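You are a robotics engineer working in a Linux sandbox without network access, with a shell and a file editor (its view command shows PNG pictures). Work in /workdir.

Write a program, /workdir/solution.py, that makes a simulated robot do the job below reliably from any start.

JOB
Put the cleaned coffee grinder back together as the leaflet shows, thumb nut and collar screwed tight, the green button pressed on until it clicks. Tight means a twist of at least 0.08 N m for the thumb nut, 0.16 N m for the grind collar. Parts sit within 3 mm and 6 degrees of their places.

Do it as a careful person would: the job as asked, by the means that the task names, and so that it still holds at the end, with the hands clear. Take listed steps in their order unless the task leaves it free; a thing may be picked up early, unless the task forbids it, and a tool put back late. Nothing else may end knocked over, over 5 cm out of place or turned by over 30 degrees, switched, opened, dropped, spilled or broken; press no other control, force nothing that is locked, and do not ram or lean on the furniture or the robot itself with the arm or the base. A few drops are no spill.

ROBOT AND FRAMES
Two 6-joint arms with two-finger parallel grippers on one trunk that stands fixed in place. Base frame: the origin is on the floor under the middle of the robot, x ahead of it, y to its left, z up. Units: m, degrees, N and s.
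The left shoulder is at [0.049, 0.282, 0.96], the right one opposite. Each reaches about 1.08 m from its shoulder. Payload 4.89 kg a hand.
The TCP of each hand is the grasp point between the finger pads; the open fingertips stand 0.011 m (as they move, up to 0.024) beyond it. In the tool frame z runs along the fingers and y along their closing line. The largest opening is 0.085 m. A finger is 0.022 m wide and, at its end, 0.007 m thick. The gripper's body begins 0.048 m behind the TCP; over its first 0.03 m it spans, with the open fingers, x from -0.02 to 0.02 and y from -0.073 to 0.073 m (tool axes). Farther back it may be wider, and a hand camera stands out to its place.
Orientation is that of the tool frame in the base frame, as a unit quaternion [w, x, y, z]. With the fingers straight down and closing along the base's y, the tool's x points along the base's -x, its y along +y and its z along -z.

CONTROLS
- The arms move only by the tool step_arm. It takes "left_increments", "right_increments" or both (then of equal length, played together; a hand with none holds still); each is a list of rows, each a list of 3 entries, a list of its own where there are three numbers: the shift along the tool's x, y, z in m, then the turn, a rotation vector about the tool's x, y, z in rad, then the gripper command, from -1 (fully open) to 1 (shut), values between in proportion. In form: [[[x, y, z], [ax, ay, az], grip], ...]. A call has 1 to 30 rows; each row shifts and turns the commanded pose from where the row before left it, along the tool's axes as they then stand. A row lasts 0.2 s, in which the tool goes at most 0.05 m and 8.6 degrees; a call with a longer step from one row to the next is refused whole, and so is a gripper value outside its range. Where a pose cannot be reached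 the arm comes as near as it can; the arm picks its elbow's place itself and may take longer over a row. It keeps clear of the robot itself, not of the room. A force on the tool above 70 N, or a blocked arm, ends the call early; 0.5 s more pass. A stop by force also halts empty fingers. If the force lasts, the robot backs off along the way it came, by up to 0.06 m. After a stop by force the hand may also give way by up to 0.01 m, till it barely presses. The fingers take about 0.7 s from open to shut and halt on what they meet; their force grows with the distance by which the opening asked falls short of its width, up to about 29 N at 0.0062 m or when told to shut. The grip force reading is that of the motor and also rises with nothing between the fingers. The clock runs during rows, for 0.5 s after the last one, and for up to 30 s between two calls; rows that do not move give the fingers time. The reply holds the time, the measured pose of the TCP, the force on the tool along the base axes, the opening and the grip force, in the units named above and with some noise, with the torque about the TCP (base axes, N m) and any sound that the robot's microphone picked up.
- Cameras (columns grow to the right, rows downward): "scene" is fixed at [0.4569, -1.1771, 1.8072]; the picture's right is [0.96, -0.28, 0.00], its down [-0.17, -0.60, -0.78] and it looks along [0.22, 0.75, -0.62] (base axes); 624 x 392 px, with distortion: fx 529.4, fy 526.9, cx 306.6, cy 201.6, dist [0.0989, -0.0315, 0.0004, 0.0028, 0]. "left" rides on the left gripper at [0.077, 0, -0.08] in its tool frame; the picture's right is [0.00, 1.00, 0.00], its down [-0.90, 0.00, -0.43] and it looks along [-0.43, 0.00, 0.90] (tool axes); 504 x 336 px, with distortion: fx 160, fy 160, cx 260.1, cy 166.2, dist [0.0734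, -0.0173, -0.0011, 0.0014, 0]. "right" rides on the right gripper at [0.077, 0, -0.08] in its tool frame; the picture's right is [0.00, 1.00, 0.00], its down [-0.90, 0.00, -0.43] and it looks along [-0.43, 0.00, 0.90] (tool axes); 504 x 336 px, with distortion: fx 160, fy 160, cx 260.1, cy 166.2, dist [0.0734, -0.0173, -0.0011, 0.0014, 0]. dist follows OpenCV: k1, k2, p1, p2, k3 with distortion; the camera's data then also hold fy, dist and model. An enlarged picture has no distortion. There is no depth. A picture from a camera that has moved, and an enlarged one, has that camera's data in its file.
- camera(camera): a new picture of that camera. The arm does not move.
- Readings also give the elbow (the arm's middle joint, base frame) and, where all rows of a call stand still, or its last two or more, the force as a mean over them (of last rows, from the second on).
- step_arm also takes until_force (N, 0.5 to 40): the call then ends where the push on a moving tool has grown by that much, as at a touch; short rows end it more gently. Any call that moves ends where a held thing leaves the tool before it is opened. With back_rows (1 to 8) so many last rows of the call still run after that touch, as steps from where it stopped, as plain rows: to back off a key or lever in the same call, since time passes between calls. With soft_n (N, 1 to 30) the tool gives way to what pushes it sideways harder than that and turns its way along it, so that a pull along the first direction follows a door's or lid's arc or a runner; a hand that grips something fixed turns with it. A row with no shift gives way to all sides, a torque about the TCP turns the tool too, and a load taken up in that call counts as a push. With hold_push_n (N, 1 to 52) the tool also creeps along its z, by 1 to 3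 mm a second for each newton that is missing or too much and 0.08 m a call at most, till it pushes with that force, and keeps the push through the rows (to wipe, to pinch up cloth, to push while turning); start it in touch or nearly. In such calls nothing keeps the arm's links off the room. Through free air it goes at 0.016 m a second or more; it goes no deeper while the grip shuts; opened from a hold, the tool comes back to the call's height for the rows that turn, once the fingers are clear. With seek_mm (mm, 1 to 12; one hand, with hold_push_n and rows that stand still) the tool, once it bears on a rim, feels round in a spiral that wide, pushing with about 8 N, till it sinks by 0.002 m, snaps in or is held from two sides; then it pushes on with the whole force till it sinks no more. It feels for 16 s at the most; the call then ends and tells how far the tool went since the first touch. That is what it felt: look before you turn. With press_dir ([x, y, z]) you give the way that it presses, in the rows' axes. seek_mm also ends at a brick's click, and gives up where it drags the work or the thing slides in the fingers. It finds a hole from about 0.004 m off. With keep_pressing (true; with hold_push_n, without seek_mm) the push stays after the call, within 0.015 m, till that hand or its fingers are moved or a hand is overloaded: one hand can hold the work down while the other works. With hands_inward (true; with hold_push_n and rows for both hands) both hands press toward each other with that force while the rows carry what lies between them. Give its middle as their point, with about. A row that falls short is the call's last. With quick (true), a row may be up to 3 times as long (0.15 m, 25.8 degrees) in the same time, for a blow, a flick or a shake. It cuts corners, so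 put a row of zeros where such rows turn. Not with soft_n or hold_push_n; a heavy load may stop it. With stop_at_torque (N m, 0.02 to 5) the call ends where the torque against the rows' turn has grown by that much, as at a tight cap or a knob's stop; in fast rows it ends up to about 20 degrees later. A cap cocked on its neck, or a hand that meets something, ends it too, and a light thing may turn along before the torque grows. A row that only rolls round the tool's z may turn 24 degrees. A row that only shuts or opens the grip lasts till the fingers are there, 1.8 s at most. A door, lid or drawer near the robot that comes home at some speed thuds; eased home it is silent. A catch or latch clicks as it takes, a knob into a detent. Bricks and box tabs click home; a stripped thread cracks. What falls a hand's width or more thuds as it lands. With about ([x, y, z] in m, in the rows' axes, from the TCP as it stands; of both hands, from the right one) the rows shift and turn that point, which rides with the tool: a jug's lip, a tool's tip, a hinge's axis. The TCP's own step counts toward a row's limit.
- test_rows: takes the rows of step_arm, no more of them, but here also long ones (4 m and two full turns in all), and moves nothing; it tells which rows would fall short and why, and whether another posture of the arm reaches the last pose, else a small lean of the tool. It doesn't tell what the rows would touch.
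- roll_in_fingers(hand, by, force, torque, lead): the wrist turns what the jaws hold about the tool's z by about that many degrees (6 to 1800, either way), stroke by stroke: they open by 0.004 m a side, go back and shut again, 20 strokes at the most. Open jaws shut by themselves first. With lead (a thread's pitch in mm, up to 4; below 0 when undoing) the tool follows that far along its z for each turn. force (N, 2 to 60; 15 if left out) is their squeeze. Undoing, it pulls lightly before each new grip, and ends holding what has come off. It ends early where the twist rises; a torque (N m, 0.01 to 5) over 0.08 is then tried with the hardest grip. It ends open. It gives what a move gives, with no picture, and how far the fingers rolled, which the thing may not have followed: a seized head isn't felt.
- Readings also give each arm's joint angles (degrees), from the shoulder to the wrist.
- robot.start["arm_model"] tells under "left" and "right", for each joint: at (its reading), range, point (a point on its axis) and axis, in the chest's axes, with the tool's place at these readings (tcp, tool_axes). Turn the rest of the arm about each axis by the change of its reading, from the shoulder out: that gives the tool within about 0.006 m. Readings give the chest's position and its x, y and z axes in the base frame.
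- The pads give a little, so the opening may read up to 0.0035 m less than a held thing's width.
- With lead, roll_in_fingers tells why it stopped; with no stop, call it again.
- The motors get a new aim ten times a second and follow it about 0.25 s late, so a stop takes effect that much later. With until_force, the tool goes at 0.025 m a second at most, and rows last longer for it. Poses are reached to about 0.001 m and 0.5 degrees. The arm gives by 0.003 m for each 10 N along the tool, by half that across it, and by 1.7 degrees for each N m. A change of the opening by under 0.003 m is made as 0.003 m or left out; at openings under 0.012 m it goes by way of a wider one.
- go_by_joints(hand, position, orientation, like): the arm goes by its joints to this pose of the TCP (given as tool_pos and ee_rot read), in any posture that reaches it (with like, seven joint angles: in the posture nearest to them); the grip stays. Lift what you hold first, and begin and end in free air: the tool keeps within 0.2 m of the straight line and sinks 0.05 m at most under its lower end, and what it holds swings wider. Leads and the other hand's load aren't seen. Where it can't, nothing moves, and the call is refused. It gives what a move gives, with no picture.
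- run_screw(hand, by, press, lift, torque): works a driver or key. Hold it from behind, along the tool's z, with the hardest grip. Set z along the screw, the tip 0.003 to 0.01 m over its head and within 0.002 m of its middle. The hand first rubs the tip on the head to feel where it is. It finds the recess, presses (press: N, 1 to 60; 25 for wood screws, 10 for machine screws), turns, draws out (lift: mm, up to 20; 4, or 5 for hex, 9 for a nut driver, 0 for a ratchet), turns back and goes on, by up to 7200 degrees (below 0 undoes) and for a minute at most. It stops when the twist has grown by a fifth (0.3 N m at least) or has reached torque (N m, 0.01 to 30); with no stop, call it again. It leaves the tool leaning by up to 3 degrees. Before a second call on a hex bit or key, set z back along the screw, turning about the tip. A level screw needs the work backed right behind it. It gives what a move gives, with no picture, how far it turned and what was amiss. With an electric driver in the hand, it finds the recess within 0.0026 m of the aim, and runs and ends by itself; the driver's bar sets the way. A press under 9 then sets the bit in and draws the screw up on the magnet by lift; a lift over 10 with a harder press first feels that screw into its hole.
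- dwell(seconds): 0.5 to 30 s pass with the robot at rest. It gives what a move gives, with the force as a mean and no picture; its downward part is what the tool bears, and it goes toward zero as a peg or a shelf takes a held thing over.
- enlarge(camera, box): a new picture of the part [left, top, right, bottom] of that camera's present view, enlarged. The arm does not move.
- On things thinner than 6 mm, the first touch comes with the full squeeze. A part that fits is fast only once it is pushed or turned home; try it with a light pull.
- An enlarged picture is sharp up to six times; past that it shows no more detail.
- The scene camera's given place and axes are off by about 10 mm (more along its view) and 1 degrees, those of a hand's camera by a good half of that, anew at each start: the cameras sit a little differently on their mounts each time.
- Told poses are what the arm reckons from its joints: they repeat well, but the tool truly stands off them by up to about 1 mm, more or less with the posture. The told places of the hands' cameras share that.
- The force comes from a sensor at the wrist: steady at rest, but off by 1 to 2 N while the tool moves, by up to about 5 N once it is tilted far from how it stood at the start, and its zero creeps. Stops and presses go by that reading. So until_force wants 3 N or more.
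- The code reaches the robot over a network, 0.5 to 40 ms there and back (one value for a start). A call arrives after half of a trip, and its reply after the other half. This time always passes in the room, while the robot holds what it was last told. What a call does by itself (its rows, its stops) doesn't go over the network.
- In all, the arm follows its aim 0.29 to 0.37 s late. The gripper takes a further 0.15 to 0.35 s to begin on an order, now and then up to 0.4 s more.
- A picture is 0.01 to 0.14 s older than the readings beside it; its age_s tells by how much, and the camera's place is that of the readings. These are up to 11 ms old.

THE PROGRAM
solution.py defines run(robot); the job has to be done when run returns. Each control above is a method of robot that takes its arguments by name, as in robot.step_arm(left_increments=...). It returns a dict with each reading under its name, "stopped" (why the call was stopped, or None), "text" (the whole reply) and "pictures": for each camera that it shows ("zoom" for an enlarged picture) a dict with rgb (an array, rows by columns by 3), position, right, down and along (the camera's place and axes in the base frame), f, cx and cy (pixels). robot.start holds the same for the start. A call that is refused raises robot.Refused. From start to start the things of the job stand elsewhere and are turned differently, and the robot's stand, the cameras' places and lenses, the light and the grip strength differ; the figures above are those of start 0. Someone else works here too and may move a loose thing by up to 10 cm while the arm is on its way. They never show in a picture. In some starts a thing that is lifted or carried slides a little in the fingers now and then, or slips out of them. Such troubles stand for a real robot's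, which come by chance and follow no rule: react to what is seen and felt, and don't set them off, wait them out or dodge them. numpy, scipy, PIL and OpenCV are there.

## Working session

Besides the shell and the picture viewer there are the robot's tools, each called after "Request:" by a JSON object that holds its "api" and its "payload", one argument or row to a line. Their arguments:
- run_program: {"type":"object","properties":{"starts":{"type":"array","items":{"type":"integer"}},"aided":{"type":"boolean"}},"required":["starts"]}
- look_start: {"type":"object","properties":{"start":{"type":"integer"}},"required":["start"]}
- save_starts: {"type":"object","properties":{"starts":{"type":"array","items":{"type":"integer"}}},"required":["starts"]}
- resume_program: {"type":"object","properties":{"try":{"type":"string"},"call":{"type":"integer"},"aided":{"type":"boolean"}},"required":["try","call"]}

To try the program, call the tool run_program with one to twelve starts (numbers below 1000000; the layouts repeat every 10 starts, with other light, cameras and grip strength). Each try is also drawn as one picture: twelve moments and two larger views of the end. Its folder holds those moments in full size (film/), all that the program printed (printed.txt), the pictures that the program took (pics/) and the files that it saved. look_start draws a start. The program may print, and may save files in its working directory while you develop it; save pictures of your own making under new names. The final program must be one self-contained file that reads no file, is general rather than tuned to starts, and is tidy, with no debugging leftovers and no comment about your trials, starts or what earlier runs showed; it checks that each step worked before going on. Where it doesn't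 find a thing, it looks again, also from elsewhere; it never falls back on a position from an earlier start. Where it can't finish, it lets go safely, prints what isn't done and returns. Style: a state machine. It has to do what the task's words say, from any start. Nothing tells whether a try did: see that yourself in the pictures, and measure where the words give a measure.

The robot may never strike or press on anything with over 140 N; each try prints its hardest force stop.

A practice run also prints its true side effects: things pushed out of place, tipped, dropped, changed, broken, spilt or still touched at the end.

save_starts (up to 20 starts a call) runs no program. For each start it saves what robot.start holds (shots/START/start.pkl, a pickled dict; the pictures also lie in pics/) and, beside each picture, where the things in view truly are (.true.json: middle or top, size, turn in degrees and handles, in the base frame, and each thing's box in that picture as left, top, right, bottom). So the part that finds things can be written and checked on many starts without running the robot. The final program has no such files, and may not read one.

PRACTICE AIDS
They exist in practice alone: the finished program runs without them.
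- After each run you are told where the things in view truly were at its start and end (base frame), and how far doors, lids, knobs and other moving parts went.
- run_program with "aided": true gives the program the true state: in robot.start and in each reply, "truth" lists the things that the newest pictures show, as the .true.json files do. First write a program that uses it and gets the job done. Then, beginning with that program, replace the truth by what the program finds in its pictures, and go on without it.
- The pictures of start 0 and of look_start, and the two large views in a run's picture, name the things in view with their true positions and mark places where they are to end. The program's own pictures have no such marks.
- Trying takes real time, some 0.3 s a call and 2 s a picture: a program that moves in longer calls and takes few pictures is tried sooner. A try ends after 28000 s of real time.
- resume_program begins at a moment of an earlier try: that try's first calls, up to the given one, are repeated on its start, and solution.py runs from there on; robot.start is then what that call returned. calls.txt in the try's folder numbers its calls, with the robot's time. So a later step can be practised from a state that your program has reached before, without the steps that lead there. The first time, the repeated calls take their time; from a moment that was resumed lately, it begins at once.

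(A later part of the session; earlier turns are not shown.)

```bash
cd /workdir && cat src/30_vision* src/35_find* src/50_arm*
```

```text
# ---------------------------------------------------------------- pictures

def told_camera(picture):
    axes = np.array([picture["right"], picture["down"], picture["along"]], float).T
    return Frame(np.array(picture["position"], float), Rotation.from_matrix(axes).as_matrix())


def sample(image, pixels, interpolation=cv2.INTER_LINEAR):
    flat = np.clip(pixels.reshape(-1, 2), -9, 9999).astype(np.float32)
    padded = np.resize(flat, (len(flat) // 1000 + 1, 1000, 2))
    values = cv2.remap(image, padded, None, interpolation, borderMode=cv2.BORDER_REPLICATE)
    return values.reshape(-1, *image.shape[2:])[:len(flat)].reshape(*pixels.shape[:-1], *image.shape[2:])


def ramp(value, none, full):
    return np.clip((value - none) / (full - none), 0, 1)


def colour_maps(image):
    """Colour classes by two ratios that hardly change with the light."""
    red, green, blue = np.moveaxis(image, -1, 0)
    redness, yellowness = (red - green) / (red + green + 4), (green - blue) / (green + blue + 4)
    grey = ramp(yellowness, 0.26, 0.16) * ramp(np.abs(redness - 0.05), 0.25, 0.15)
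    deep = ramp(yellowness, 0.42, 0.54)
    return {"grey": grey,
            "white": grey * ramp(green, 14, 34),
            "black": np.maximum(grey * ramp(green, 70, 30), ramp(red, 16, 8)),
            "wood": ramp(yellowness, 0.16, 0.25) * ramp(yellowness, 0.66, 0.54) * ramp(np.abs(redness - 0.24), 0.2, 0.14),
            "vivid": np.maximum(deep * ramp(redness, 0.02, 0.1), ramp(redness, 0.38, 0.48)),
            "orange": deep * ramp(redness, 0.28, 0.35),
            "red": ramp(redness, 0.4, 0.5) * ramp(yellowness, 0.62, 0.5),
            "green": ramp(redness, -0.08, -0.22)}


def edge_strength(change, contrast):
    return np.where(contrast.any(-1), np.maximum((change * contrast).sum(-1), 0), np.linalg.norm(change, axis=-1))


class View:
    """A picture, the place of its camera and the solids that hide things in it."""

    def __init__(self, picture, camera, blockers=()):
        self.camera, self.blockers = camera, list(blockers)
        self.focal = np.array([picture["f"], picture.get("fy", picture["f"])])
        self.centre = np.array([picture["cx"], picture["cy"]])
        self.distortion = picture.get("dist", (0.0, 0.0))
        self.image = cv2.GaussianBlur(np.asarray(picture["rgb"], np.float32), (0, 0), 0.8)
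        self.size = np.array(self.image.shape[1::-1])
        self.cache = {}

    def project(self, points):
        local = self.camera.into(points)
        flat = local[..., :2] / np.maximum(local[..., 2:], 1e-3)
        square = np.minimum((flat ** 2).sum(-1, keepdims=True), 4)
        return flat * (1 + self.distortion[0] * square + self.distortion[1] * square ** 2) * self.focal + self.centre

    def holds(self, pixels, border=4):
        return ((pixels > border) & (pixels < self.size - 1 - border)).all(-1)

    def pixels_per_metre(self, point):
        return self.focal[0] / max(self.camera.into(point)[2], 0.02)

    def slopes(self, blur):
        """Gradients of the colour's logarithm along the columns and the rows."""
        if blur not in self.cache:
            soft = cv2.GaussianBlur(np.log(self.image + 8), (0, 0), blur)
            self.cache[blur] = [cv2.Sobel(soft, -1, a, 1 - a) * blur / 8 for a in (1, 0)]
        return self.cache[blur]

    def colour(self, name):
        """How much each pixel has the named colour, from 0 to 1."""
        if name.startswith("not "):
            return 1 - self.colour(name[4:])
        if name not in self.cache:
            self.cache.update(colour_maps(self.image))
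        return self.cache[name]

    def share(self, name, points):
        """How much of each set of points in the picture shows the colour; 0 where most lie outside."""
        pixels = self.project(points)
        inside = self.holds(pixels, 0)
        return (sample(self.colour(name), pixels) * inside).sum(-1) / np.maximum(inside.sum(-1), 0.6 * inside.shape[-1])

    def outline(self, edges, frame):
        """The edge samples in sight: their points, their normals in the picture, their contrast."""
        eye = frame.into(self.camera.p)
        rows = edges(eye)
        across = unit(np.cross(rows[:, TANGENT], rows[:, POINT] - eye))
        across *= np.sign((across * rows[:, OUTWARD]).sum(1))[:, None]
        points = frame.out(rows[:, POINT] + across * rows[:, FILLET, None])
        pixels = self.project(points)
        along = unit(self.project(points + 1e-4 * rows[:, TANGENT] @ frame.R.T) - pixels)
        normal = np.stack([along[:, 1], -along[:, 0]], 1)
        normal *= np.sign((normal * (self.project(points + 1e-4 * across @ frame.R.T) - pixels)).sum(1))[:, None]
        seen = self.holds(pixels) & ~hidden(points, self.camera.p, self.blockers)
        return points[seen], normal[seen], rows[seen, CONTRAST]

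    def edge_support(self, edges, frame, shifts, blur):
        """For each shift of the frame and each edge sample, how well the picture's slopes agree (up to 1)."""
        points, normal, contrast = self.outline(edges, frame)
        if not len(points):
            return np.zeros((len(shifts), 0))
        pixels = self.project(points + shifts[:, None])
        dx, dy = (sample(slope, pixels) for slope in self.slopes(blur))
        outward = dx * normal[:, :1] + dy * normal[:, 1:]
        agreement = (outward ** 2).sum(-1) / ((dx ** 2 + dy ** 2).sum(-1) + 1e-9)
        strength = edge_strength(outward, contrast)
        return (2 * agreement - 1) * strength / (strength + 0.08)

    def find_edges(self, pixels, normal, contrast, reach):
        """The offset of the best edge along each normal, and whether there is one."""
        offsets = span(reach + 1.5, 0.5)
        colours = sample(self.image, pixels[:, None] + normal[:, None] * offsets[:, None], cv2.INTER_CUBIC)
        change, offsets = colours[:, 4:] - colours[:, :-4], offsets[3:-3]
        strength = edge_strength(change, contrast[:, None])
        before, here, after = strength[:, :-2], strength[:, 1:-1], strength[:, 2:]
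        peaks = here * (here >= before) * (here > after)
        best = np.arange(len(here)), (peaks / (1 + (offsets / reach) ** 2)).argmax(1)
        between = (before[best] - after[best]) / np.minimum(before[best] - 2 * here[best] + after[best], -1e-6)
        return offsets[best[1]] + 0.25 * np.clip(between, -1, 1), peaks[best] > 2.5


def best_shift(views, edges, frame, shifts, step):
    """The frame moved by that one of the shifts at which its edges are best supported."""
    support = []
    for view in views:
        blur = max(1, round(0.6 * step * view.pixels_per_metre(frame.p)))
        support.append(view.edge_support(edges, frame, shifts, blur))
    support = np.hstack(support)
    score = support.sum(1) / max(support.shape[1], 20)
    return frame.shifted(shifts[score.argmax()]), float(score.max())


def fit_edges(views, edges, start, freedom, prior=None, reaches=(7, 4, 2.5, 2.5)):
    """Fits a frame so that its edges lie on those of the pictures.

    `freedom` holds how far it may plausibly be from the prior: three shifts (mm) and three
    turns (degrees). Returns the frame and the share of the edge samples that were matched.
    """
    prior, freedom = prior or start, np.array(freedom, float)
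    free = freedom > 0
    change = np.r_[(start.p - prior.p) / MM, np.degrees(Rotation.from_matrix(start.R @ prior.R.T).as_rotvec())]

    def misses(values):
        change[free] = values
        frame = prior.nudged(change)
        return np.concatenate([((view.project(frame.out(local)) - pixels) * normal).sum(1)
                               for view, local, pixels, normal in matches])

    for reach in reaches:
        frame, matches, total = prior.nudged(change), [], 0
        for view in views:
            points, normal, contrast = view.outline(edges, frame)
            if len(points):
                pixels = view.project(points)
                offset, found = view.find_edges(pixels, normal, contrast, reach)
                pixels = pixels + normal * offset[:, None]
                matches.append((view, frame.into(points[found]), pixels[found], normal[found]))
                total += len(points)
        if sum(len(match[1]) for match in matches) < 12:
            return start, 0.0
        tolerance = np.concatenate([np.full(len(local), max(1, MODEL_ERROR * view.pixels_per_metre(frame.out(local[0]))))
                                    for view, local, _, _ in matches])
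        for width in (reach / 2, reach / 4):
            weight = 3 / np.sqrt(1 + (misses(change[free]) / width) ** 2) / reach / tolerance
            result = least_squares(lambda x: np.r_[misses(x) * weight, x / freedom[free]], change[free], method="lm")
            left_over = misses(result.x)
    return prior.nudged(change), float((np.abs(left_over) < tolerance).sum() / total)


def calibrate_on_fingers(pictures, nominal, opening):
    """The camera's true frame in the tool frame, and the quality of that fit."""
    views = [View(picture, nominal) for picture in pictures]
    rows = pad_edges(opening)
    tool = Frame()
    for half, step in ((24 * MM, 1.5 * MM), (2.5 * MM, 0.5 * MM)):
        tool, _ = best_shift(views, lambda eye: rows, tool, grid(*[span(half, step)] * 3), step)
    tool, quality = fit_edges(views, lambda eye: rows, tool, (9, 9, 9, 1, 1, 1), reaches=(9, 7, 5, 4, 2.5, 2.5))
    return tool.inverse() @ nominal, quality


# ---------------------------------------------------------------- finding things

def level_shifts(half, step):
    return grid(span(half, step), span(half, step), [0])


def colour_match(view, part, places):
    """How well the picture's colours suit the part standing at each of the places."""
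    score = np.ones(len(places))
    near = heading(view.camera.p - places)
    for name, radius, height, half in part.colours:
        alive = np.flatnonzero(score > 0.1)
        if len(alive):
            angles = near[alive, None] + np.linspace(-half, half, 13)[:-1] + half / 12 + (180 if half < 0 else 0)
            score[alive] *= view.share(name, places[alive, None] + (radial(angles) * radius + UP * height) * MM)
    return score


def sightings(view, part, places, step, count=3):
    """The likeliest spots of a standing part, by colour and outline: a list of (score, frame)."""
    places = places[view.holds(view.project(places + UP * part.colours[0][2] * MM), 10)]
    score, found = colour_match(view, part, places), []
    for _ in range(4 * count):
        if len(found) == count or not len(score) or score.max() <= 0.1:
            break
        colours, place = score.max(), places[score.argmax()]
        score[np.linalg.norm(places - place, axis=1) < 12 * MM] = 0
        rim = place + radial(np.arange(0, 360, 30)) * part.colours[0][1] * MM + UP * part.colours[0][2] * MM
        if hidden(rim, view.camera.p, view.blockers).mean() < 0.5:
            frame, _ = best_shift([view], part.edges, Frame(place), level_shifts(8 * MM, step / 2), step / 2)
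            frame, outline = best_shift([view], part.edges, frame, level_shifts(step / 2, step / 6), step / 6)
            found.append((outline * np.sqrt(colours), frame))
    return found


def spot_red_housing(views, counter):
    """A rough place of the grinder: where all the views see red."""
    places = grid(np.arange(0.4, 1.2, 0.01), np.arange(-0.8, 0.8, 0.01), [counter])
    core = grid(*[span(0.03, 0.03)] * 2, [0.04, 0.07, 0.1])
    score = np.sum([np.sqrt(view.share("red", places[:, None] + core)) for view in views], 0)
    return places[score.argmax()] if score.max() > 0.6 else None


def find_grinder(views, near, edges, before):
    """The grinder's frame near a rough place, or None. If it was seen before, it still faces much the same way."""
    plate = grid(np.linspace(70, 130, 5), span(60, 20), [14]) * MM

    def ranked(starts, half, step):
        found = [best_shift(views, edges, start, level_shifts(half, step), step) for start in starts]
        found = [(score - (not before) * max(view.share("wood", frame.out(plate)) for view in views), frame)
                 for frame, score in found]
        return sorted(found, key=lambda candidate: -candidate[0])

    rough = ranked(spins(Frame(near), before.yaw + span(40, 5) if before else np.arange(0, 360, 5)), 0.05, 5 * MM)
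    fine = ranked([start for _, frame in rough[:4] for start in spins(frame, span(4, 1))], 6 * MM, 2 * MM)
    print("grinder scores", [round(c[0], 2) for c in rough[:4]], round(fine[0][0], 2), (fine[0][1].p - near) / MM)  #D
    return fit_edges(views, edges, fine[0][1], (5, 5, 5, 0, 0, 3))[0] if rough[0][0] > 0.3 else None


def find_leaflet(views, grinder):
    """The leaflet's frame: a light board with the counter's wood before and beside it."""
    half = LEAFLET_HALF_WIDTH
    rims = [leaflet_points(np.linspace(6 - half, half - 6, 12), [8]),
            leaflet_points([8 - half, half - 8], np.linspace(10, 200, 8))]
    beyond = [grid([12], np.linspace(-half, half, 12), [0]) * MM,
              leaflet_points([-half - 14, half + 14], np.linspace(5, 70, 6))]
    best, places, yaws = None, grid(np.arange(0.55, 1.1, 0.01), grinder.p[1] + span(0.8, 0.01), grinder.p[2:]), span(45, 3)
    for _ in range(2):
        results = []
        for view, yaw in itertools.product(views, yaws):
            score = np.ones(len(places))
            for name, points in zip(("white", "white", "wood", "wood"), rims + beyond):
                alive = score > 0.2
                score[alive] *= view.share(name, places[alive, None] + points @ turn("z", 180 + yaw).T)
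            results.append((score.max(), yaw, places[score > score.max() - 0.01].mean(0)))
        score, yaw, place = max(results, key=lambda result: result[0])
        best = Frame(place, turn("z", 180 + yaw)) if score > 0.25 else None
        places, yaws = place + level_shifts(0.02, 2 * MM), yaw + span(3, 0.5)
    return best


def find_wall(views, grinder):
    """A frame on the counter's far edge, with x into the wall: the wood ends there and at the near edge."""
    results = []
    places = grinder.p + grid(np.arange(0.06, COUNTER_DEPTH, 4 * MM), [0], [0])
    for yaw in span(30, 0.5):
        score = 0
        for view, (depth, out) in itertools.product(views, ((0, radial(yaw)), (-COUNTER_DEPTH, -radial(yaw)))):
            edge = places[:, None] + grid([depth], span(0.5, 0.02), [0]) @ turn("z", yaw).T
            wood = [sample(view.colour("wood"), view.project(edge + out * by)) for by in (-0.008, 0.008, 0.05, 0.1)]
            score = score + (wood[0] * np.prod(1 - np.array(wood[1:]), 0) * view.holds(view.project(edge))).sum(1)
        results.append((score.max(), Frame(places[score.argmax()], turn("z", yaw))))
    return max(results, key=lambda result: result[0])[1]


def locate_standing(view, part, expected):
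    """The frame of a part that stands about where it is expected, or None."""
    frame, _ = best_shift([view], part.edges, expected, level_shifts(0.012, 0.6 * MM), 0.6 * MM)
    frame, quality = fit_edges([view], part.edges, frame, (5, 5, 0.5, 0, 0, 0))
    frame = frame.shifted((expected.p - frame.p) * UP)
    print(" seen", part.name, (frame.p - expected.p)[:2] / MM, round(quality, 2))  #D
    if quality < (FAIR_FIT if np.linalg.norm(frame.p - expected.p) < 2 * MM else CLEAR_FIT):
        return None
    return turn_to_tabs(view, frame) if part is RING else frame


def locate(views, edges, expected, shifts, tilted, freedom, enough=GOOD_FIT):
    """A frame and the quality of its fit: the expected one, unless a shifted or a tilted one is clearly better."""
    frame, quality = fit_edges(views, edges, expected, (1, 1, 1, 0, 0, 0), reaches=(9, 5, 3, 3))
    for starts, free in (([expected], (*freedom[:3], 0, 0, 0)), (tilted, freedom)):
        if quality < enough:
            start, _ = max((best_shift(views, edges, start, shifts, 1.5 * MM) for start in starts), key=lambda s: s[1])
            other = fit_edges(views, edges, start, free, reaches=(9, 5, 3, 3))
            frame, quality = other if other[1] > quality + 1 - GOOD_FIT else (frame, quality)
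    return frame, quality


def locate_in_fingers(view, load):
    """The frame of a held part, which may have slid or swung between the pads. The view is in the tool frame."""
    pads = Frame(0.012 * UP)
    swung = [pads @ Frame(R=R) @ pads.inverse() @ load.frame for R in turn("y", span(36, 6))]
    shifts = grid(span(0.018, 1.5 * MM), [0], span(0.024, 1.5 * MM))
    return locate([view], load.edges, load.frame, shifts, swung, (3, 1, 3, 0.5, 4, 0.5))


def locate_on_seat(views, part, seat, enough):
    """The frame of a part that has been let go over its seat: it may be stuck or cocked."""
    middle = seat @ Frame(UP * part.height / 3)
    tilts = [turn("z", way) @ turn("y", tilt) @ turn("z", -way) for way in range(0, 360, 45) for tilt in (8, 18)]
    shifts = grid(*[span(8 * MM, 2 * MM)] * 2, np.arange(0, 0.031, 3 * MM))
    return locate(views, part.edges, seat, shifts, [middle @ Frame(R=R) @ middle.inverse() @ seat for R in tilts],
                  (3, 3, 3, 4, 4, 0), enough)


def turn_to_tabs(view, frame):
    """The ring burr's frame, turned so that its red tabs lie along y."""
    tab = grid(span(4, 1), [22.5, 24.5], np.linspace(1, 9, 5)) * MM
    tabs = np.vstack([tab, tab * (1, -1, 1)])
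    turned = spins(frame, span(90, 1)[:-1])
    score = view.share("red", np.array([candidate.out(tabs) for candidate in turned]))
    weight = ramp(score, 0.7 * score.max(), score.max() + 1e-6)
    angle = heading(weight @ radial(2 * span(90, 1)[:-1])) / 2
    return frame @ Frame(R=turn("z", angle))


# ---------------------------------------------------------------- an arm with its hand and camera

class Arm:
    def __init__(self, robot, side):
        self.robot, self.side = robot, side
        self.outward = 1 if side == "left" else -1
        self.reply = robot.start
        self.kinematics = Kinematics(robot.start["arm_model"][side], np.array(robot.start["chest position"]))
        self.lens = robot.start["pictures"][side]
        self.mount = CAMERA_MOUNT
        self.grip = -1.0
        self.sounds = ""

    def read(self, name):
        return np.array(self.reply[f"{self.side}_{name}"], float)

    @property
    def pose(self):
        return Frame(self.read("tool_pos"), Rotation.from_quat(np.roll(self.read("ee_rot"), -1)).as_matrix())

    @property
    def opening(self):
        return float(self.read("grip_width"))

    @property
    def force(self):
        return self.read("mean force" if f"{self.side}_mean force" in self.reply else "wrist_force")

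    @property
    def holding(self):
        return self.opening > 1.5 * MM and self.read("grasp_force") > 0.8

    def step(self, rows, **options):
        """Plays the rows. Returns why they were stopped, if they were."""
        for first in range(0, len(rows), 30):
            self.reply = self.robot.step_arm(**{f"{self.side}_increments": rows[first:first + 30]}, **options)
            self.sounds += str(self.reply.get("heard", ""))
            if self.reply["stopped"]:
                return self.reply["stopped"]
        return None

    def follow(self, frames, rest=0, **options):
        """Takes the tool through the frames, one a row unless that is too far, then rests some rows."""
        poses = [self.pose]
        for frame in frames:
            change = angle_change(poses[-1], frame)
            rows = int(max(np.linalg.norm(frame.p - poses[-1].p) / 0.049, np.linalg.norm(change) / 8.4)) + 1
            poses += blend(poses[-1], frame, rows, change)
        poses += poses[-1:] * rest
        stopped = self.step([[a.into(b.p).tolist(), Rotation.from_matrix(a.R.T @ b.R).as_rotvec().round(9).tolist(), self.grip]
                             for a, b in zip(poses, poses[1:])], **options)
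        if stopped and "left the tool" in stopped and self.holding:
            gaps = [np.linalg.norm(frame.p - self.pose.p) + 0.1 * np.linalg.norm(frame.R - self.pose.R) for frame in frames]
            return self.follow(frames[np.argmin(gaps):], rest, **options) if gaps else None
        return stopped

    def go(self, goal, step=0.02, start=None, **options):
        """Goes to a pose in a straight line; with a start, along the line from there."""
        start = start or self.pose
        change = angle_change(start, goal)
        rows = int(max(np.linalg.norm(goal.p - start.p) / step, np.linalg.norm(change) / TURN_STEP)) + 1
        return self.follow(blend(start, goal, rows, change), **options)

    def shift(self, by, step=0.02, **options):
        return self.go(self.pose.shifted(by), step, **options)

    def bear_on(self, way, force, frames=(), rest=5, **options):
        """Follows the frames while the tool presses the given way."""
        return self.follow(frames, rest, hold_push_n=force, press_dir=(way @ self.pose.R).tolist(), **options)

    def twist(self, centre):
        """The torque on the tool about the vertical through a point."""
        return (self.read("wrist_torque") + np.cross(self.pose.p - centre, self.force))[2]

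    def steady_twist(self, centre):
        values = []
        for _ in range(3):
            self.follow([], rest=2)
            values.append(self.twist(centre))
        return np.mean(values)

    def set_fingers(self, *openings):
        """Drives the fingers to each of the openings in turn."""
        grips = np.clip(1 - 2 * np.array(openings) / FULL_OPENING, -1, 1).tolist()
        self.grip = grips[-1]
        if self.step([[[0.0] * 3, [0.0] * 3, grip] for grip in grips + [self.grip] * 2]):
            self.follow([], rest=3)

    def zoom(self, point, radius):
        """An enlarged picture of a ball round the point."""
        lens = View(self.lens, self.pose @ self.mount)
        half = lens.size / 2 * np.clip(2 * radius * lens.pixels_per_metre(point) / lens.size[1], 1 / 6, 1)
        middle = np.clip(lens.project(point), half, lens.size - half)
        box = np.clip(np.r_[middle - half, middle + half], 0, np.tile(lens.size, 2))
        return self.robot.enlarge(camera=self.side, box=box.tolist())["pictures"]["zoom"]

    def look(self, point=None, radius=None, blockers=()):
        """A view from the hand's camera: the whole of it, or enlarged round a point."""
        picture = self.zoom(point, radius) if radius else self.robot.camera(camera=self.side)["pictures"][self.side]
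        tool = Frame(self.pose.p, told_camera(picture).R @ CAMERA_MOUNT.R.T)
        return View(picture, tool @ self.mount, [hand_solid(tool, self.opening), *blockers])

    def look_in_hand(self, point, radius):
        """An enlarged view round a point, both in the tool frame."""
        return View(self.zoom(self.pose.out(point), radius), self.mount, [hand_solid(Frame(), self.opening)])

    def calibrate(self):
        """Measures how the camera sits on the open hand. Returns whether that worked."""
        pictures = [self.zoom(self.pose.out([0, side * 0.046, -0.01]), 0.027) for side in (-1, 1)]
        self.mount, quality = calibrate_on_fingers(pictures, CAMERA_MOUNT, self.opening)
        return quality > 0.7
```

```bash
cd /workdir && cat src/40_plan*
```

```text
# ---------------------------------------------------------------- planning

RELAY_COST, SLIDE_COST, BLIND_COST, HOPELESS = 4.0, 5.0, 3.0, 20.0
SLIDE_HOVER, TOUCH_HOVER, CUP_SLIDE = 0.05, 0.03, 30
CROSSING_HEIGHT, OPEN_HEIGHT, BERTH = 0.096, 1.19, 0.013


def hand_spheres(opening):
    """Spheres (x, y, z, radius) in the tool frame: those of the fingertips and those of the rest."""
    half, tip = opening / MM / 2, fingertip_reach(opening) / MM
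    tips = [(x, half + 3.5, tip - z, 3.5) for x in (-8, 0, 8) for z in (3.2, 12, 23, 34)]
    tips += [(0, half + 7, tip - z, 6.5) for z in (13, 24)]
    links = np.vstack([np.linspace((7, half + 8, tip - 38, 7), (7, half + 26, tip - 51, 7), 3),
                       np.linspace((5, half + 26, tip - 51, 8), (5, 55 + half / 6, -64 - half / 1.85, 9), 4)[1:],
                       np.linspace((14, half + 7, tip - 44, 6), (14, 13, -77, 6), 4)])
    rest = np.vstack([links, links * (-1, 1, 1, 1), (0, 20, -70, 21), (0, 12, -100, 31), (-44, 8, -88, 15), (-44, 8, -104, 15)])
    middle = [(82, 0, -91, 21), (58, 0, -108, 14)] + [(0, 0, -z, 41) for z in (122, 160, 200)]
    mirror = np.array([1, -1, 1, 1])
    return np.vstack([tips, tips * mirror]) * MM, np.vstack([rest, rest * mirror, middle]) * MM


def stack(frames):
    return np.array([frame.p for frame in frames]), np.array([frame.R for frame in frames])


def tool_angles(frame):
    return Rotation.from_matrix(frame.R @ tool_axes(0, 0)).as_euler("ZYX", True)


def angle_change(a, b, about=0.0):
    """The change of the tool's angles between two frames, with the turn about the vertical nearest to `about`."""
    return wrap(tool_angles(b) - tool_angles(a) - (about, 0, 0)) + (about, 0, 0)


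def blend(a, b, rows, change):
    shares = np.arange(1, rows + 1) / rows
    turns = Rotation.from_euler("ZYX", tool_angles(a) + np.outer(shares, change), True).as_matrix() @ tool_axes(0, 0)
    return [Frame(a.p + (b.p - a.p) * share, R) for share, R in zip(shares, turns)]


@dataclass
class Load:
    """A part in the fingers, with its frame in the tool frame."""
    part: Part
    frame: Frame
    squash: float = 0  # the share of its width by which it is squeezed

    def solid(self, tool):
        return self.part.solid(tool @ self.frame)

    def edges(self, eye):
        rows, across = self.part.edges(eye), self.frame.R[1]
        rows[:, POINT] -= np.outer(rows[:, POINT] @ across * self.squash, across)
        return rows

    def spheres(self):
        rings = [np.c_[radial(np.arange(0, 360, 30)) * (r1 - 2) + UP * z, np.full(12, 2)]
                 for _, r1, z0, z1 in self.part.tubes for z in (z0 + 2, z1 - 2)]
        spheres = np.vstack(rings) * MM
        return np.c_[self.frame.out(spheres[:, :3]), spheres[:, 3]]


def grasp_frame(grip, lean):
    """The tool frame in the frame of the part that it holds."""
    axes, tip = tool_axes(0, lean), fingertip_reach(grip.width * MM)
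    lead = 8.5 * np.sign(lean) if grip is FINGERTIPS else np.clip(0.4 * lean, -6, 6) * (not grip.offset)
    contact = axes @ (lead * MM, 0, tip)
    corner = axes @ (np.sign(lean) * 11 * MM, 0, tip)
    slant = 0.01 * np.tan(np.radians(lean)) * bool(grip.offset)
    return Frame(np.array([slant - contact[0], grip.offset * MM, grip.height * MM - corner[2]]), axes)


def grasps(part, leans):
    """The ways to hold a part that keep the rest of the hand off it: grip, lean and tool frame."""
    for grip, lean in itertools.product(part.grips, leans):
        grasp, spheres = grasp_frame(grip, lean), hand_spheres(grip.width * MM)[1]
        if (part.solid(grasp.inverse()).distance(spheres[:, :3]) > spheres[:, 3]).all():
            yield grip, lean, grasp


def spins(frame, angles):
    return [frame @ Frame(R=R) for R in turn("z", angles)]


@dataclass
class Station:
    """Where a part is taken or put: its frame there and its shifts on the way in, the last one first."""
    frame: Frame
    track: list
    taking: bool = False
    keyed: bool = False


@dataclass
class Room:
    """Where things stand, as far as it is known."""
    grinder: Frame = None
    leaflet: Frame = None
    wall: Frame = None
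    loose: dict = field(default_factory=dict)
    fitted: tuple = ()
    misses: Counter = field(default_factory=Counter)  # how often each grip has failed at each lean

    @property
    def counter(self):
        return self.grinder.p[2]

    @property
    def missing(self):
        return [part for part in LEAFLET_ORDER if part not in self.fitted and part not in self.loose]

    def seat(self, part):
        return self.grinder @ Frame(np.array(part.seat) * MM)

    def seat_station(self, part, grip):
        clear = max(part.entry + 12, part.height / MM - grip.height + 12)
        track = [(0, 0, grip.release), (0, 0, (grip.release + clear) / 2), (0, 0, clear)]
        if part is CUP:
            track += [(CUP_SLIDE, 0, 0), (CUP_SLIDE, 0, 18)]
        return Station(self.seat(part), np.array(track) @ self.grinder.R.T * MM, keyed=part is RING)

    def at_step(self, part):
        """The room as it will be when it is this part's turn."""
        before = LEAFLET_ORDER[:LEAFLET_ORDER.index(part)]
        return replace(self, fitted=before, loose={p: frame for p, frame in self.loose.items() if p not in before})

    def solids(self, without=None):
        solids = [Solid(self.grinder, GRINDER_BOXES, () if without is CHAMBER else GRINDER_TUBES)]
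        solids += [part.solid(self.seat(part)) for part in self.fitted if part is not without]
        solids += [Solid(frame, tubes=part.tubes, margin=4 * MM) for part, frame in self.loose.items() if part is not without]
        if self.leaflet:
            solids.append(leaflet_solid(self.leaflet))
        return solids

    def edges(self, eye):
        """The edges in sight of the grinder and of the part that bears the next one, in the grinder's frame."""
        seats = {part: Frame(np.array(part.seat) * MM) for part in self.fitted}
        groups = {None: grinder_edges(eye)}
        for part in [part for part in self.fitted if part.bears][-1:]:
            groups[part] = part.edges(seats[part].into(eye))
            groups[part][:, POINT] += seats[part].p
        return np.vstack([rows[~hidden(rows[:, POINT], eye, [p.solid(seats[p]) for p in seats if p is not owner])]
                          for owner, rows in groups.items()])

    def clearance(self, points, solids):
        gap = points[..., 2] - self.counter
        if self.wall:
            gap = np.minimum(gap, -self.wall.into(points)[..., 0] - 5 * MM)
        for solid in solids:
            near = np.linalg.norm(points - solid.frame.p, axis=-1) < solid.size + 0.1
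            gap[near] = np.minimum(gap[near], solid.distance(points[near]))
        return gap

    def inset(self, points):
        """How far points lie behind the counter's front edge."""
        return self.wall.into(points)[..., 0] + COUNTER_DEPTH

    def places(self, middle, depth, width):
        """A fine grid on the counter that spans so far to either side of a point."""
        return grid(middle[0] + span(depth, 2 * MM), middle[1] + span(width, 2 * MM), [self.counter])

    def free_spots(self, part):
        """Bare places on the counter, the roomy ones between the arms first."""
        spots = grid(np.arange(0.6, 0.92, 0.04), self.grinder.p[1] + span(0.4, 0.04), [self.counter])
        flat = np.min([solid.distance(spots) for solid in self.solids(part)], 0) - part.radius
        merit = np.minimum(flat, 0.07) - 0.1 * np.abs(spots[:, 1]) - 0.1 * spots[:, 0]
        return [Frame(spots[i]) for i in np.argsort(-merit) if flat[i] > 0.025 and self.inset(spots[i]) > 0.07]

    def can_slide_grinder(self, goal):
        rim = grid(np.linspace(-60, 140, 11), span(70, 17.5), [14]) * MM
        points = np.vstack([frame.out(rim) for frame in slide(self.grinder, goal, 6)])
        others = [solid.distance(points).min() for solid in self.solids()[1 + len(self.fitted):]]
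        return (min(others, default=1) > 0.012 and self.wall.into(points)[:, 0].max() < -0.02
                and self.inset(goal.out(rim)).min() > 0.02)


def slide(a, b, steps):
    return [Frame(a.p + (b.p - a.p) * share, turn("z", wrap(b.yaw - a.yaw) * share) @ a.R)
            for share in np.arange(1, steps + 1) / steps]


def loose_station(part, grip, frame, taking):
    clear = part.height - grip.height * MM + 0.025
    return Station(frame, np.outer([0 if taking else 3 * MM, clear / 2, clear], UP), taking)


class Planner:
    """Judges tool poses for one arm and finds ways between them."""

    def __init__(self, arm, room, without=None):
        self.kinematics, self.room, self.solids = arm.kinematics, room, room.solids(without)

    def costs(self, p, R, opening, load=None, berth=0.0):
        """A cost for each tool pose: 0 with room and reach to spare, infinite where it cannot be taken."""
        spare, _, roll, (centre, knuckle, forearm_end, elbow) = self.kinematics.solve(p, R)
        cost = 3 * ramp(spare, 0.04, 0.008) ** 2 + ramp(np.abs(roll), 160, 173)
        cost[(spare < 0.008) | (np.abs(roll) > 173)] = np.inf
        alive = np.isfinite(cost)
        tips, rest = hand_spheres(opening)
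        groups = [(tips, -0.001, 0.0), (rest, 0.002, 0.014)] + ([(load.spheres(), 0.005, 0.015)] if load else [])
        groups = [(p[alive, None] + spheres[:, :3] @ R[alive].swapaxes(1, 2), spheres[:, 3], least, ample)
                  for spheres, least, ample in groups]
        arm = np.stack([centre, knuckle, *np.linspace(forearm_end, elbow, 6)], 1)[alive]
        for points, radii, least, ample in groups + [(arm, 0.06, 0.005, 0.03)]:
            gap = (self.room.clearance(points, self.solids) - radii).min(1)
            cost[alive] += np.where(gap < least + np.resize(berth, len(p))[alive], np.inf, 2 * ramp(gap, ample, least) ** 2)
        return cost

    def station_costs(self, station, grip, grasp):
        """For each spin of the part, the worst cost of the tool's poses along the station's track."""
        p, R = stack([frame @ grasp for frame in spins(station.frame, SPINS)])
        worst = np.zeros(len(p))
        for shift in station.track:
            alive = np.isfinite(worst)
            if alive.any():
                cost = self.costs(p[alive] + shift, R[alive], grip.wide if station.taking else grip.slack)
                worst[alive] = np.maximum(worst[alive], cost)
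        if station.taking:
            sight = np.linspace(station.frame.p + 6 * MM * UP, p + station.track[-1] + R @ CAMERA_MOUNT.p, 24)
            worst += BLIND_COST * (self.room.clearance(sight, self.solids).min(0) < 4 * MM)
        return worst

    def vantage(self, hover, opening, load):
        """A pose near the hovering one from which the camera sees the seat of the held part."""
        shifts = np.unique([radial(angle) * out + UP * rise for angle in range(0, 360, 45)
                            for out in (0, 0.02, 0.04, 0.07, 0.1) for rise in (0, 0.02, 0.05)], axis=0)
        poses = [hover.shifted(shift) for shift in shifts]
        points = self.room.seat(load.part).out(radial(np.arange(0, 360, 20)) * load.part.radius)
        covered = [hidden(points, pose.out(CAMERA_MOUNT.p), [hand_solid(pose, opening), load.solid(pose)]).mean()
                   for pose in poses]
        costs = self.costs(*stack(poses), opening, load) + 20 * np.linalg.norm(shifts, axis=1) + 6 * np.array(covered)
        return poses[costs.argmin()] if np.isfinite(costs.min()) else hover

    def yaw_change(self, a, b):
        """The turn about the vertical from one pose to another that the wrist's roll allows."""
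        _, pan, roll, _ = self.kinematics.solve(*stack([a, b]))
        return np.diff(pan + roll)[0]

    def leg(self, a, b, per_row=1):
        """Frames from one pose to another, so many to a row."""
        change = angle_change(a, b, self.yaw_change(a, b))
        rows = int(max(np.linalg.norm(b.p - a.p) / TRAVEL_STEP, np.linalg.norm(change) / TURN_STEP)) + 1
        return blend(a, b, rows * per_row, change)

    def way_out(self, start, opening, load):
        """The nearest pose over or behind the start that counts as free."""
        back = unit((self.kinematics.base - start.p) * (1, 1, 0))
        steps = sorted(itertools.product(np.arange(0, 0.09, 0.005), (0, 0.005, 0.015, 0.03)), key=lambda s: s[0] + 3 * s[1])
        poses = [start.shifted(rise * UP + draw * back) for rise, draw in steps]
        return poses[np.isfinite(self.costs(*stack(poses), opening, load)).argmax()]

    def retreat(self, start, opening, load):
        """Poses half a row apart that lead up and then back into the open, as far as the way is free."""
        back, slopes = unit((self.kinematics.base - start.p) * (1, 1, 0)), np.linspace(0, np.pi / 2, 7)
        steps = (np.outer(np.cos(slopes), UP) + np.outer(np.sin(slopes), back)) * TRAVEL_STEP / 2
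        poses = [start]
        while poses[-1].p[2] < OPEN_HEIGHT or (self.kinematics.base - poses[-1].p) @ back > 0.45:
            options = [poses[-1].shifted(step) for step in steps]
            costs = np.minimum(self.costs(*stack(options), opening, load, BERTH), self.costs(*stack(options), opening, load) + 3)
            costs += slopes * (0.3 if poses[-1].p[2] < OPEN_HEIGHT else -0.3)
            if not np.isfinite(costs.min()):
                break
            poses.append(options[costs.argmin()])
        return poses

    def floor(self, opening, load):
        """The TCP's height from which the hand and its load pass over all loose parts."""
        return self.room.counter + CROSSING_HEIGHT + (np.hypot(*load.frame.p[::2]) if load else fingertip_reach(opening))

    def route(self, start, goal, opening, load):
        """The shortest free way, or None. It crosses over the tops of the loose parts if it can."""
        def length(pair):
            a, b = ups[pair[0]].p, downs[pair[1]].p
            low = max(self.floor(opening, load) - min(a[2], b[2]), 0) * (np.linalg.norm((a - b)[:2]) > 0.05)
            return sum(pair) * TRAVEL_STEP / 2 + np.linalg.norm(a - b) + 5 * low

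        limit = min(self.costs(*stack([start, goal]), opening, load).max() + 1.5, 9)
        ups, downs = (self.retreat(end, opening, load) for end in (start, goal))
        for up, down in sorted(itertools.product(range(0, len(ups), 2), range(0, len(downs), 2)), key=length):
            across = self.leg(ups[up], downs[down])
            p, R = stack(self.leg(ups[up], downs[down], 3))
            berth = np.minimum(np.linalg.norm([p - start.p, p - goal.p], axis=2).min(0) / 3, BERTH)
            if self.costs(p, R, opening, load, berth).max() <= limit:
                return ups[2:up + 1:2] + across + downs[:down:2][::-1]
        return None


def awkwardness(grip, lean):
    return grip.cost + ((lean + 3) / 25) ** 2


@dataclass
class Move:
    """Which arm takes a part, how it holds it, and the spot where it sets it down if not on its seat."""
    cost: float
    arm: "Arm" = None
    grip: Grip = None
    grasp: Frame = None
    spot: Frame = None
    lean: float = 0


def cheapest(options):
    return min(options, key=lambda option: option.cost)


def direct_move(room, arms, part, source, spot=None):
    best = Move(np.inf)
    for (grip, lean, grasp), arm in itertools.product(grasps(part, LEANS), arms):
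        if awkwardness(grip, lean) < best.cost:
            planner = Planner(arm, room, part)
            target = loose_station(part, grip, spot, False) if spot else room.seat_station(part, grip)
            take = planner.station_costs(loose_station(part, grip, source, True), grip, grasp)
            put = planner.station_costs(target, grip, grasp)
            swing = np.abs(wrap(source.yaw + SPINS[:, None] - target.frame.yaw - SPINS)) / 600
            if target.keyed:
                swing[(SPINS[:, None] - SPINS) % 180 != 0] = np.inf
            cost = take + (put + swing).min(1) + awkwardness(grip, lean) + room.misses[grip, lean]
            spun = Frame(R=turn("z", SPINS[cost.argmin()])) @ grasp
            best = cheapest([best, Move(cost.min(), arm, grip, spun, spot, lean)])
    return best


def plan_move(room, arms, part):
    """The best move to the part's seat, or to a spot on the counter from which the seat is easier to reach."""
    best = direct_move(room, arms, part, room.loose[part])
    for spot in room.free_spots(part)[:12:2] if best.cost > RELAY_COST else ():
        first = direct_move(room, arms, part, room.loose[part], spot)
        first.cost += RELAY_COST + direct_move(room, arms, part, spot).cost
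        best = cheapest([best, first])
    return best


def hardship(room, arms, part, taking):
    """The cost of the easiest way to take a part, or to seat it."""
    best, room = HOPELESS, room.at_step(part)
    for (grip, lean, grasp), arm in itertools.product(grasps(part, LEANS), arms):
        if awkwardness(grip, lean) < best - 0.2:
            station = loose_station(part, grip, room.loose[part], True) if taking else room.seat_station(part, grip)
            best = min(best, awkwardness(grip, lean) + Planner(arm, room, part).station_costs(station, grip, grasp).min())
    return best


def plan_press(room, arms, part):
    """An arm, rather the first, and its tool frame with the shut fingertips on top of the part."""
    best, station = (np.inf, None, None), Station(room.seat(part).shifted(part.height * UP), np.outer([0, TOUCH_HOVER], UP))
    for lean, arm in itertools.product(LEANS, arms):
        grasp = grasp_frame(FINGERTIPS, lean)
        cost = Planner(arm, room, part).station_costs(station, FINGERTIPS, grasp)
        cost += awkwardness(FINGERTIPS, lean) + 0.5 * arms.index(arm)
        if cost.min() < best[0]:
            best = cost.min(), arm, spins(station.frame, SPINS)[cost.argmin()] @ grasp
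    return best[1:]


def plan_slide(room, arms):
    """A move of the grinder by its chamber that is worth its while, where the hands have too little room."""
    steps = [(part, True) for part in room.loose]
    steps += [(part, False) for part in (BUTTON, CUP, GUARD, LID) if part not in room.fitted]
    costs = {step: hardship(room, arms, *step) for step in steps}
    steps.sort(key=lambda step: -costs[step])
    best = Move(sum(costs.values()) - SLIDE_COST)
    if costs[steps[0]] < SLIDE_COST:
        return best
    middle, shifts = room.grinder.out((0.02, 0, 0)), radial(np.arange(0, 360, 45))
    for angle, shift in itertools.product((0, -22, 22, -45, 45), np.vstack([0 * UP, 0.035 * shifts, 0.07 * shifts])):
        goal = room.grinder.swung(middle, angle).shifted(shift)
        cost = (angle / 25) ** 2 + (np.linalg.norm(shift) / 0.04) ** 2 if room.can_slide_grinder(goal) else np.inf
        for step in steps:
            if cost < best.cost:
                cost += hardship(replace(room, grinder=goal), arms, *step)
        for (grip, lean, grasp), arm, spin in itertools.product(grasps(CHAMBER, LEANS), arms, (-90, 90)):
            if cost + awkwardness(grip, lean) / 2 < best.cost:
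                grasp = Frame(R=turn("z", spin)) @ grasp
                worst = max(Planner(arm, replace(room, grinder=frame), CHAMBER).costs(
                    *stack([frame @ grasp, (frame @ grasp).shifted(SLIDE_HOVER * UP)]), grip.wide).max()
                    for frame in (room.grinder, goal))
                best = cheapest([best, Move(cost + (awkwardness(grip, lean) + worst) / 2, arm, grip, grasp, goal)])
    return best


def plan_stroke(room, arms, part):
    """An arm, rather the first, and its tool frames, a row apart, for a long clockwise stroke round a screwed part."""
    best, station = (np.inf, None, None), Station(room.seat(part).shifted(1.5 * MM * UP), np.outer([0, 0.035], UP))
    for (grip, lean, grasp), arm in itertools.product(grasps(part, LEANS), arms):
        costs = Planner(arm, room, part).station_costs(station, grip, grasp)
        for rows in (24, 18, 14, 10, 6):
            windows = (np.arange(len(SPINS))[:, None] - np.arange(rows + 1)) % len(SPINS)
            cost = costs[windows].max(1) + awkwardness(grip, lean) + 30 / rows + 0.5 * arms.index(arm)
            if cost.min() < best[0]:
                best = cost.min(), arm, [frame @ grasp for frame in spins(station.frame, SPINS[windows[cost.argmin()]])]
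    return best[1:]
```

```bash
cd /workdir && cat dev/rec.py && echo ---- && dev/lg 034_start65 '==== grounds' 60
```

```text
# ================= dev recorder (not in the final program)
import pickle as _pk, base64 as _b64, zlib as _zl, traceback as _tb, dataclasses as _dc, enum as _en, time as _tm
np.set_printoptions(precision=2, suppress=True, linewidth=170)
_NAMES = {'green button': 'start button'}
class _Rec:
    def __init__(s, robot):
        s._r = robot; s.start = robot.start; s.Refused = robot.Refused; s.n = 0; s.log = []; s.truth = {}; s.state = ''; s.t = 0
        for t in robot.start.get('truth', []): s.truth[t['name']] = t
    def __getattr__(s, name):
        f = getattr(s._r, name)
        def call(**k):
            o = f(**k); s.n += 1; s.t = o.get('time_s', s.t)
            for t in o.get('truth') or []: s.truth[t['name']] = t
            e = {a: b for a, b in o.items() if a != 'pictures'}
            for p in (o.get('pictures') or {}).values(): s.pic = e['pic'] = dict(p, rgb=cv2.imencode('.png', p['rgb'])[1])
            s.log.append(dict(n=s.n, call=name, args=k, reply=e, state=s.state))
            if o['stopped']: print(f'   [{s.n}] stop:', o['stopped'].split(';')[0].replace('the force on the tool changed by as much as was asked','touch').replace('stopped in ','')[:200])
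            for l in o['text'].split('\n'):
                if name not in ('enlarge', 'camera') and l and not l.startswith(('left', 'right', 'time_s', 'chest', 'stopped in', 'stops so far')): print(f'   [{s.n}] >>', l[:300])
            return o
        return call
def _dump(o):
    if isinstance(o, Part): return ('#P', o.name)
    if isinstance(o, Arm): return ('#A', o.side)
    if isinstance(o, _Rec): return ('#R',)
    if isinstance(o, _en.Enum): return ('#E', o.name)
    if type(o).__name__ in globals() and hasattr(o, '__dict__') and not isinstance(o, dict): return ('#O', type(o).__name__, _dump(vars(o)))
    if isinstance(o, dict): return ('#D', type(o), [(_dump(a), _dump(b)) for a, b in o.items()])
    if isinstance(o, (list, set, tuple)): return ('#L', type(o), [_dump(a) for a in o])
    return o
def _load(o, job):
    if isinstance(o, tuple) and o and isinstance(o[0], str) and o[0][:1] == '#':
        if o[0] == '#P': return [p for p in LEAFLET_ORDER if p.name == o[1]][0]
        if o[0] == '#A': return job.arms[o[1] == 'right']
        if o[0] == '#R': return job.robot
        if o[0] == '#E': return State[o[1]]
        if o[0] == '#D': return o[1]({_load(a, job): _load(b, job) for a, b in o[2]})
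        if o[0] == '#L': return o[1](_load(a, job) for a in o[2])
        x = Room() if o[1] == 'Room' else object.__new__(globals()[o[1]]); vars(x).update(_load(o[2], job)); return x
    return o
_RESUME = None
_STOP = None
_HOOK = None
def truth_of(job, part):
    t = job.robot.truth.get(_NAMES.get(part.name, part.name)); b = job.robot.truth.get('grinder body')
    if not t or not b: return ''
    R = turn('z', b['yaw'] - 90); G = Frame(np.r_[b['centre'][:2], .822] - .04 * R[:, 0], R)
    return f"truth xy {G.into(t['centre'])[:2] / MM} z {(np.array(t['foot_top_z']) - .822) / MM} tilt {t['tilt']} yaw {wrap(t['yaw'] - b['yaw']):.0f} body {b['centre'][:2]} {b['yaw']}"
def run(robot):
    global print
    import builtins, functools; logf = open('log.txt', 'w'); print = functools.partial(builtins.print, file=logf, flush=True)
    rec = _Rec(robot); saves = []; views = []
    state = None
    if _RESUME:
        start, state, data, arms, rec.n = _pk.loads(_zl.decompress(_b64.b64decode(_RESUME)))
        rec.start = start
    job = Assembly(rec)
    if _RESUME:
        vars(job).update(_load(data, job))
        for arm, a in zip(job.arms, arms): vars(arm).update(_load(a, job))
    look, lih = Arm.look, Arm.look_in_hand
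    def looking(arm, *a, f=look, **k):
        v = f(arm, *a, **k); cam = v.camera if f is look else arm.pose @ arm.mount
        views.append(dict(n=rec.n, pic=rec.pic, state=rec.state, side=arm.side, cam=(cam.p, cam.R), hand=f is lih, mount=(arm.mount.p, arm.mount.R), opening=arm.opening,
                          truth=dict(rec.truth), job=_dump({a: b for a, b in vars(job).items() if not callable(b)})))
        return v
    Arm.look = looking; Arm.look_in_hand = lambda arm, *a: looking(arm, *a, f=lih)
    init = View.__init__
    def wrapped(name, f):
        def g():
            part = job.part.name if job.part else ''
            rec.state = f'{name}:{part}'
            saves.append((name, part, _dump({a: b for a, b in vars(job).items() if not callable(b)}),
                          [_dump({a: b for a, b in vars(arm).items() if a != 'lens' and b is not rec.start}) for arm in job.arms], rec.n))
            if _STOP and _STOP(name, part): return None
            print(f'[{rec.n}] {name}', end=' ')
            out = f()
            if name in ('check',): print('   ', truth_of(job, job.part))
            return out
        return g
    names = [s.name.lower() for s in State] if 'State' in globals() else 'survey plan approach grasp carry align seat release'.split()
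    for name in names:
        if hasattr(job, name): setattr(job, name, wrapped(name, getattr(job, name)))
    try:
        if _HOOK: _HOOK(job)
        elif state: job.run(State[state.upper()] if 'State' in globals() else state)
        else: job.run()
    except Exception as e: _tb.print_exc(file=logf); builtins.print('EXC', rec.state, repr(e))
    finally:
        Arm.look = look; Arm.look_in_hand = lih
        start = {k: v for k, v in rec.start.items() if k != 'truth'}
        start['pictures'] = {k: dict(v, rgb=np.zeros_like(v['rgb'])) for k, v in start['pictures'].items()}
        _pk.dump(dict(start=start, saves=saves, log=rec.log, views=views), open('rec.pkl', 'wb'))
        builtins.print('last', rec.state, 'calls', rec.n, 'time', rec.t, 'cpu', round(_tm.process_time()))
----
[54] plan ==== grounds cup right [ 22.5 -10. 0. ] 55 1.6 None
[54] approach seen grounds cup [-1.19 0.24] 0.72
[57] grasp width 0.0545 31.5 [-0.39 0.24 0.42] [0.24 0.25 0.29]
[60] carry [62] align grinder [ 0.58 1. -0.19] -0.58 0.47
 in hand [0.22 0.02 1.4 ] 0.0 0.75
grounds cup: there is no free way for the arm
[65] recover [66] carry grounds cup: there is no free way for the arm
[66] recover [67] carry grounds cup: there is no free way for the arm
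[67] recover [68] carry grounds cup: there is no free way for the arm
[68] recover [69] carry grounds cup: there is no free way for the arm
[69] recover [70] carry grounds cup: there is no free way for the arm
[70] recover [71] carry grounds cup: there is no free way for the arm
[71] recover [72] carry grounds cup: there is no free way for the arm
[72] recover [73] carry grounds cup: there is no free way for the arm
[73] recover [74] give_up grounds cup: there is no free way for the arm
[77] finish way out [-4.8 -1.41 0. ]
Not done: still to be fitted are grounds cup, paddle wheel, cone burr, thumb nut, ring burr, gasket, grind collar, bean hopper, finger guard, hopper lid.
```

```bash
cd /workdir && dev/lg 034_start68 '==== grounds' 90
```

```text
[54] plan ==== grounds cup left [157.5 40. 0. ] 6 5.76 None
[54] approach seen grounds cup [ 1.75 -1.15] 0.82
[57] grasp width 0.009 35.6 [3.15 1.41 0.48] [-0.45 0.45 0.1 ]
[60] carry [62] align grinder [-0.31 -0.26 -0.61] -0.03 0.61
 in hand [-1.22 -0.94 2.28] 0.0 0.48
grounds cup: there is no free way for the arm
[65] recover [66] carry [68] set_down in hand [-0.3 -0.05 0.21] 0.0 0.49
[73] plan [73] survey grinder scores [(0.7), (0.62), (0.59), (0.5)] 0.66 [20. 0. 0.]
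[81] search seen hopper lid [0.25 0.06] 0.88
[99] plan ==== grounds cup left [-135. 0. 0.] 55 2.51 None
[99] approach seen grounds cup [ 0.58 -0.47] 0.81
[103] grasp width 0.0557 35.3 [0.04 0.2 0.67] [0.03 0.22 0.45]
[106] carry [107] align grinder [ 0.39 -0.61 0.07] -0.37 0.43
grounds cup: the grinder is not where it was
[109] recover [110] carry [112] set_down in hand [-0.21 0.03 1.07] 0.0 0.65
[117] plan [117] survey grinder scores [(0.66), (0.59), (0.57), (0.5)] 0.62 [20. 10. 0.]
[125] search seen hopper lid [0.22 0.19] 0.87
[143] plan ==== grounds cup left [-135. 0. 0.] 55 2.5 None
[143] approach seen grounds cup [1.52 0.14] 0.78
[147] grasp width 0.0557 35.2 [-0.16 -0.4 0.43] [ 0.12 -0.24 0.87]
 [150] stop: row 6 (left hand): the held thing left the tool
[153] plan ==== grounds cup left [-135. 0. 0.] 55 3.6 None
[153] approach seen grounds cup [ 0.69 -1.03] 0.79
[156] grasp width 0.0557 35.7 [-0.31 -0.41 0.54] [-0.06 -0.32 0.27]
[159] carry [160] align grinder [-0.04 -1.01 -0.06] 0.3 0.5
 in hand [-0.63 0.29 0.86] 0.8 0.72
grounds cup: there is no free way for the arm
[163] recover [164] carry [166] set_down in hand [-0.29 0.06 0.83] 0.0 0.72
[171] plan [171] survey grinder scores [(0.67), (0.6), (0.56), (0.49)] 0.62 [20. 0. 0.]
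[179] search seen hopper lid [ 0.26 -0.01] 0.87
[197] plan ==== grounds cup left [-135. 0. 0.] 55 3.53 None
[197] approach seen grounds cup [ 1.22 -0.25] 0.79
[201] grasp width 0.056 35.1 [-0.16 0.05 0.22] [ 0.17 -0.17 0.85]
[204] carry [205] align grinder [ 0.63 -0.55 -0.25] -0.51 0.39
grounds cup: the grinder is not where it was
[207] recover [208] carry [210] set_down in hand [-0.42 0.4 1.24] 0.0 0.68
[215] plan [215] survey grinder scores [(0.68), (0.6), (0.59), (0.49)] 0.64 [20. 0. 0.]
[223] search seen paddle wheel [0.29 0.38] 0.91
[241] plan ==== grounds cup left [-135. 0. 0.] 55 3.55 None
[241] approach seen grounds cup [ 0.88 -0.6 ] 0.78
[245] grasp width 0.0557 35.6 [-0.41 -0.12 -0.07] [ 0.1 -0.2 0.19]
[248] carry [249] align grinder [ 0.57 -1.09 0.27] -0.26 0.4
grounds cup: the grinder is not where it was
[257] finish Not done: still to be fitted are grounds cup, paddle wheel, cone burr, thumb nut, ring burr, gasket, grind collar, bean hopper, finger guard, hopper lid.
```

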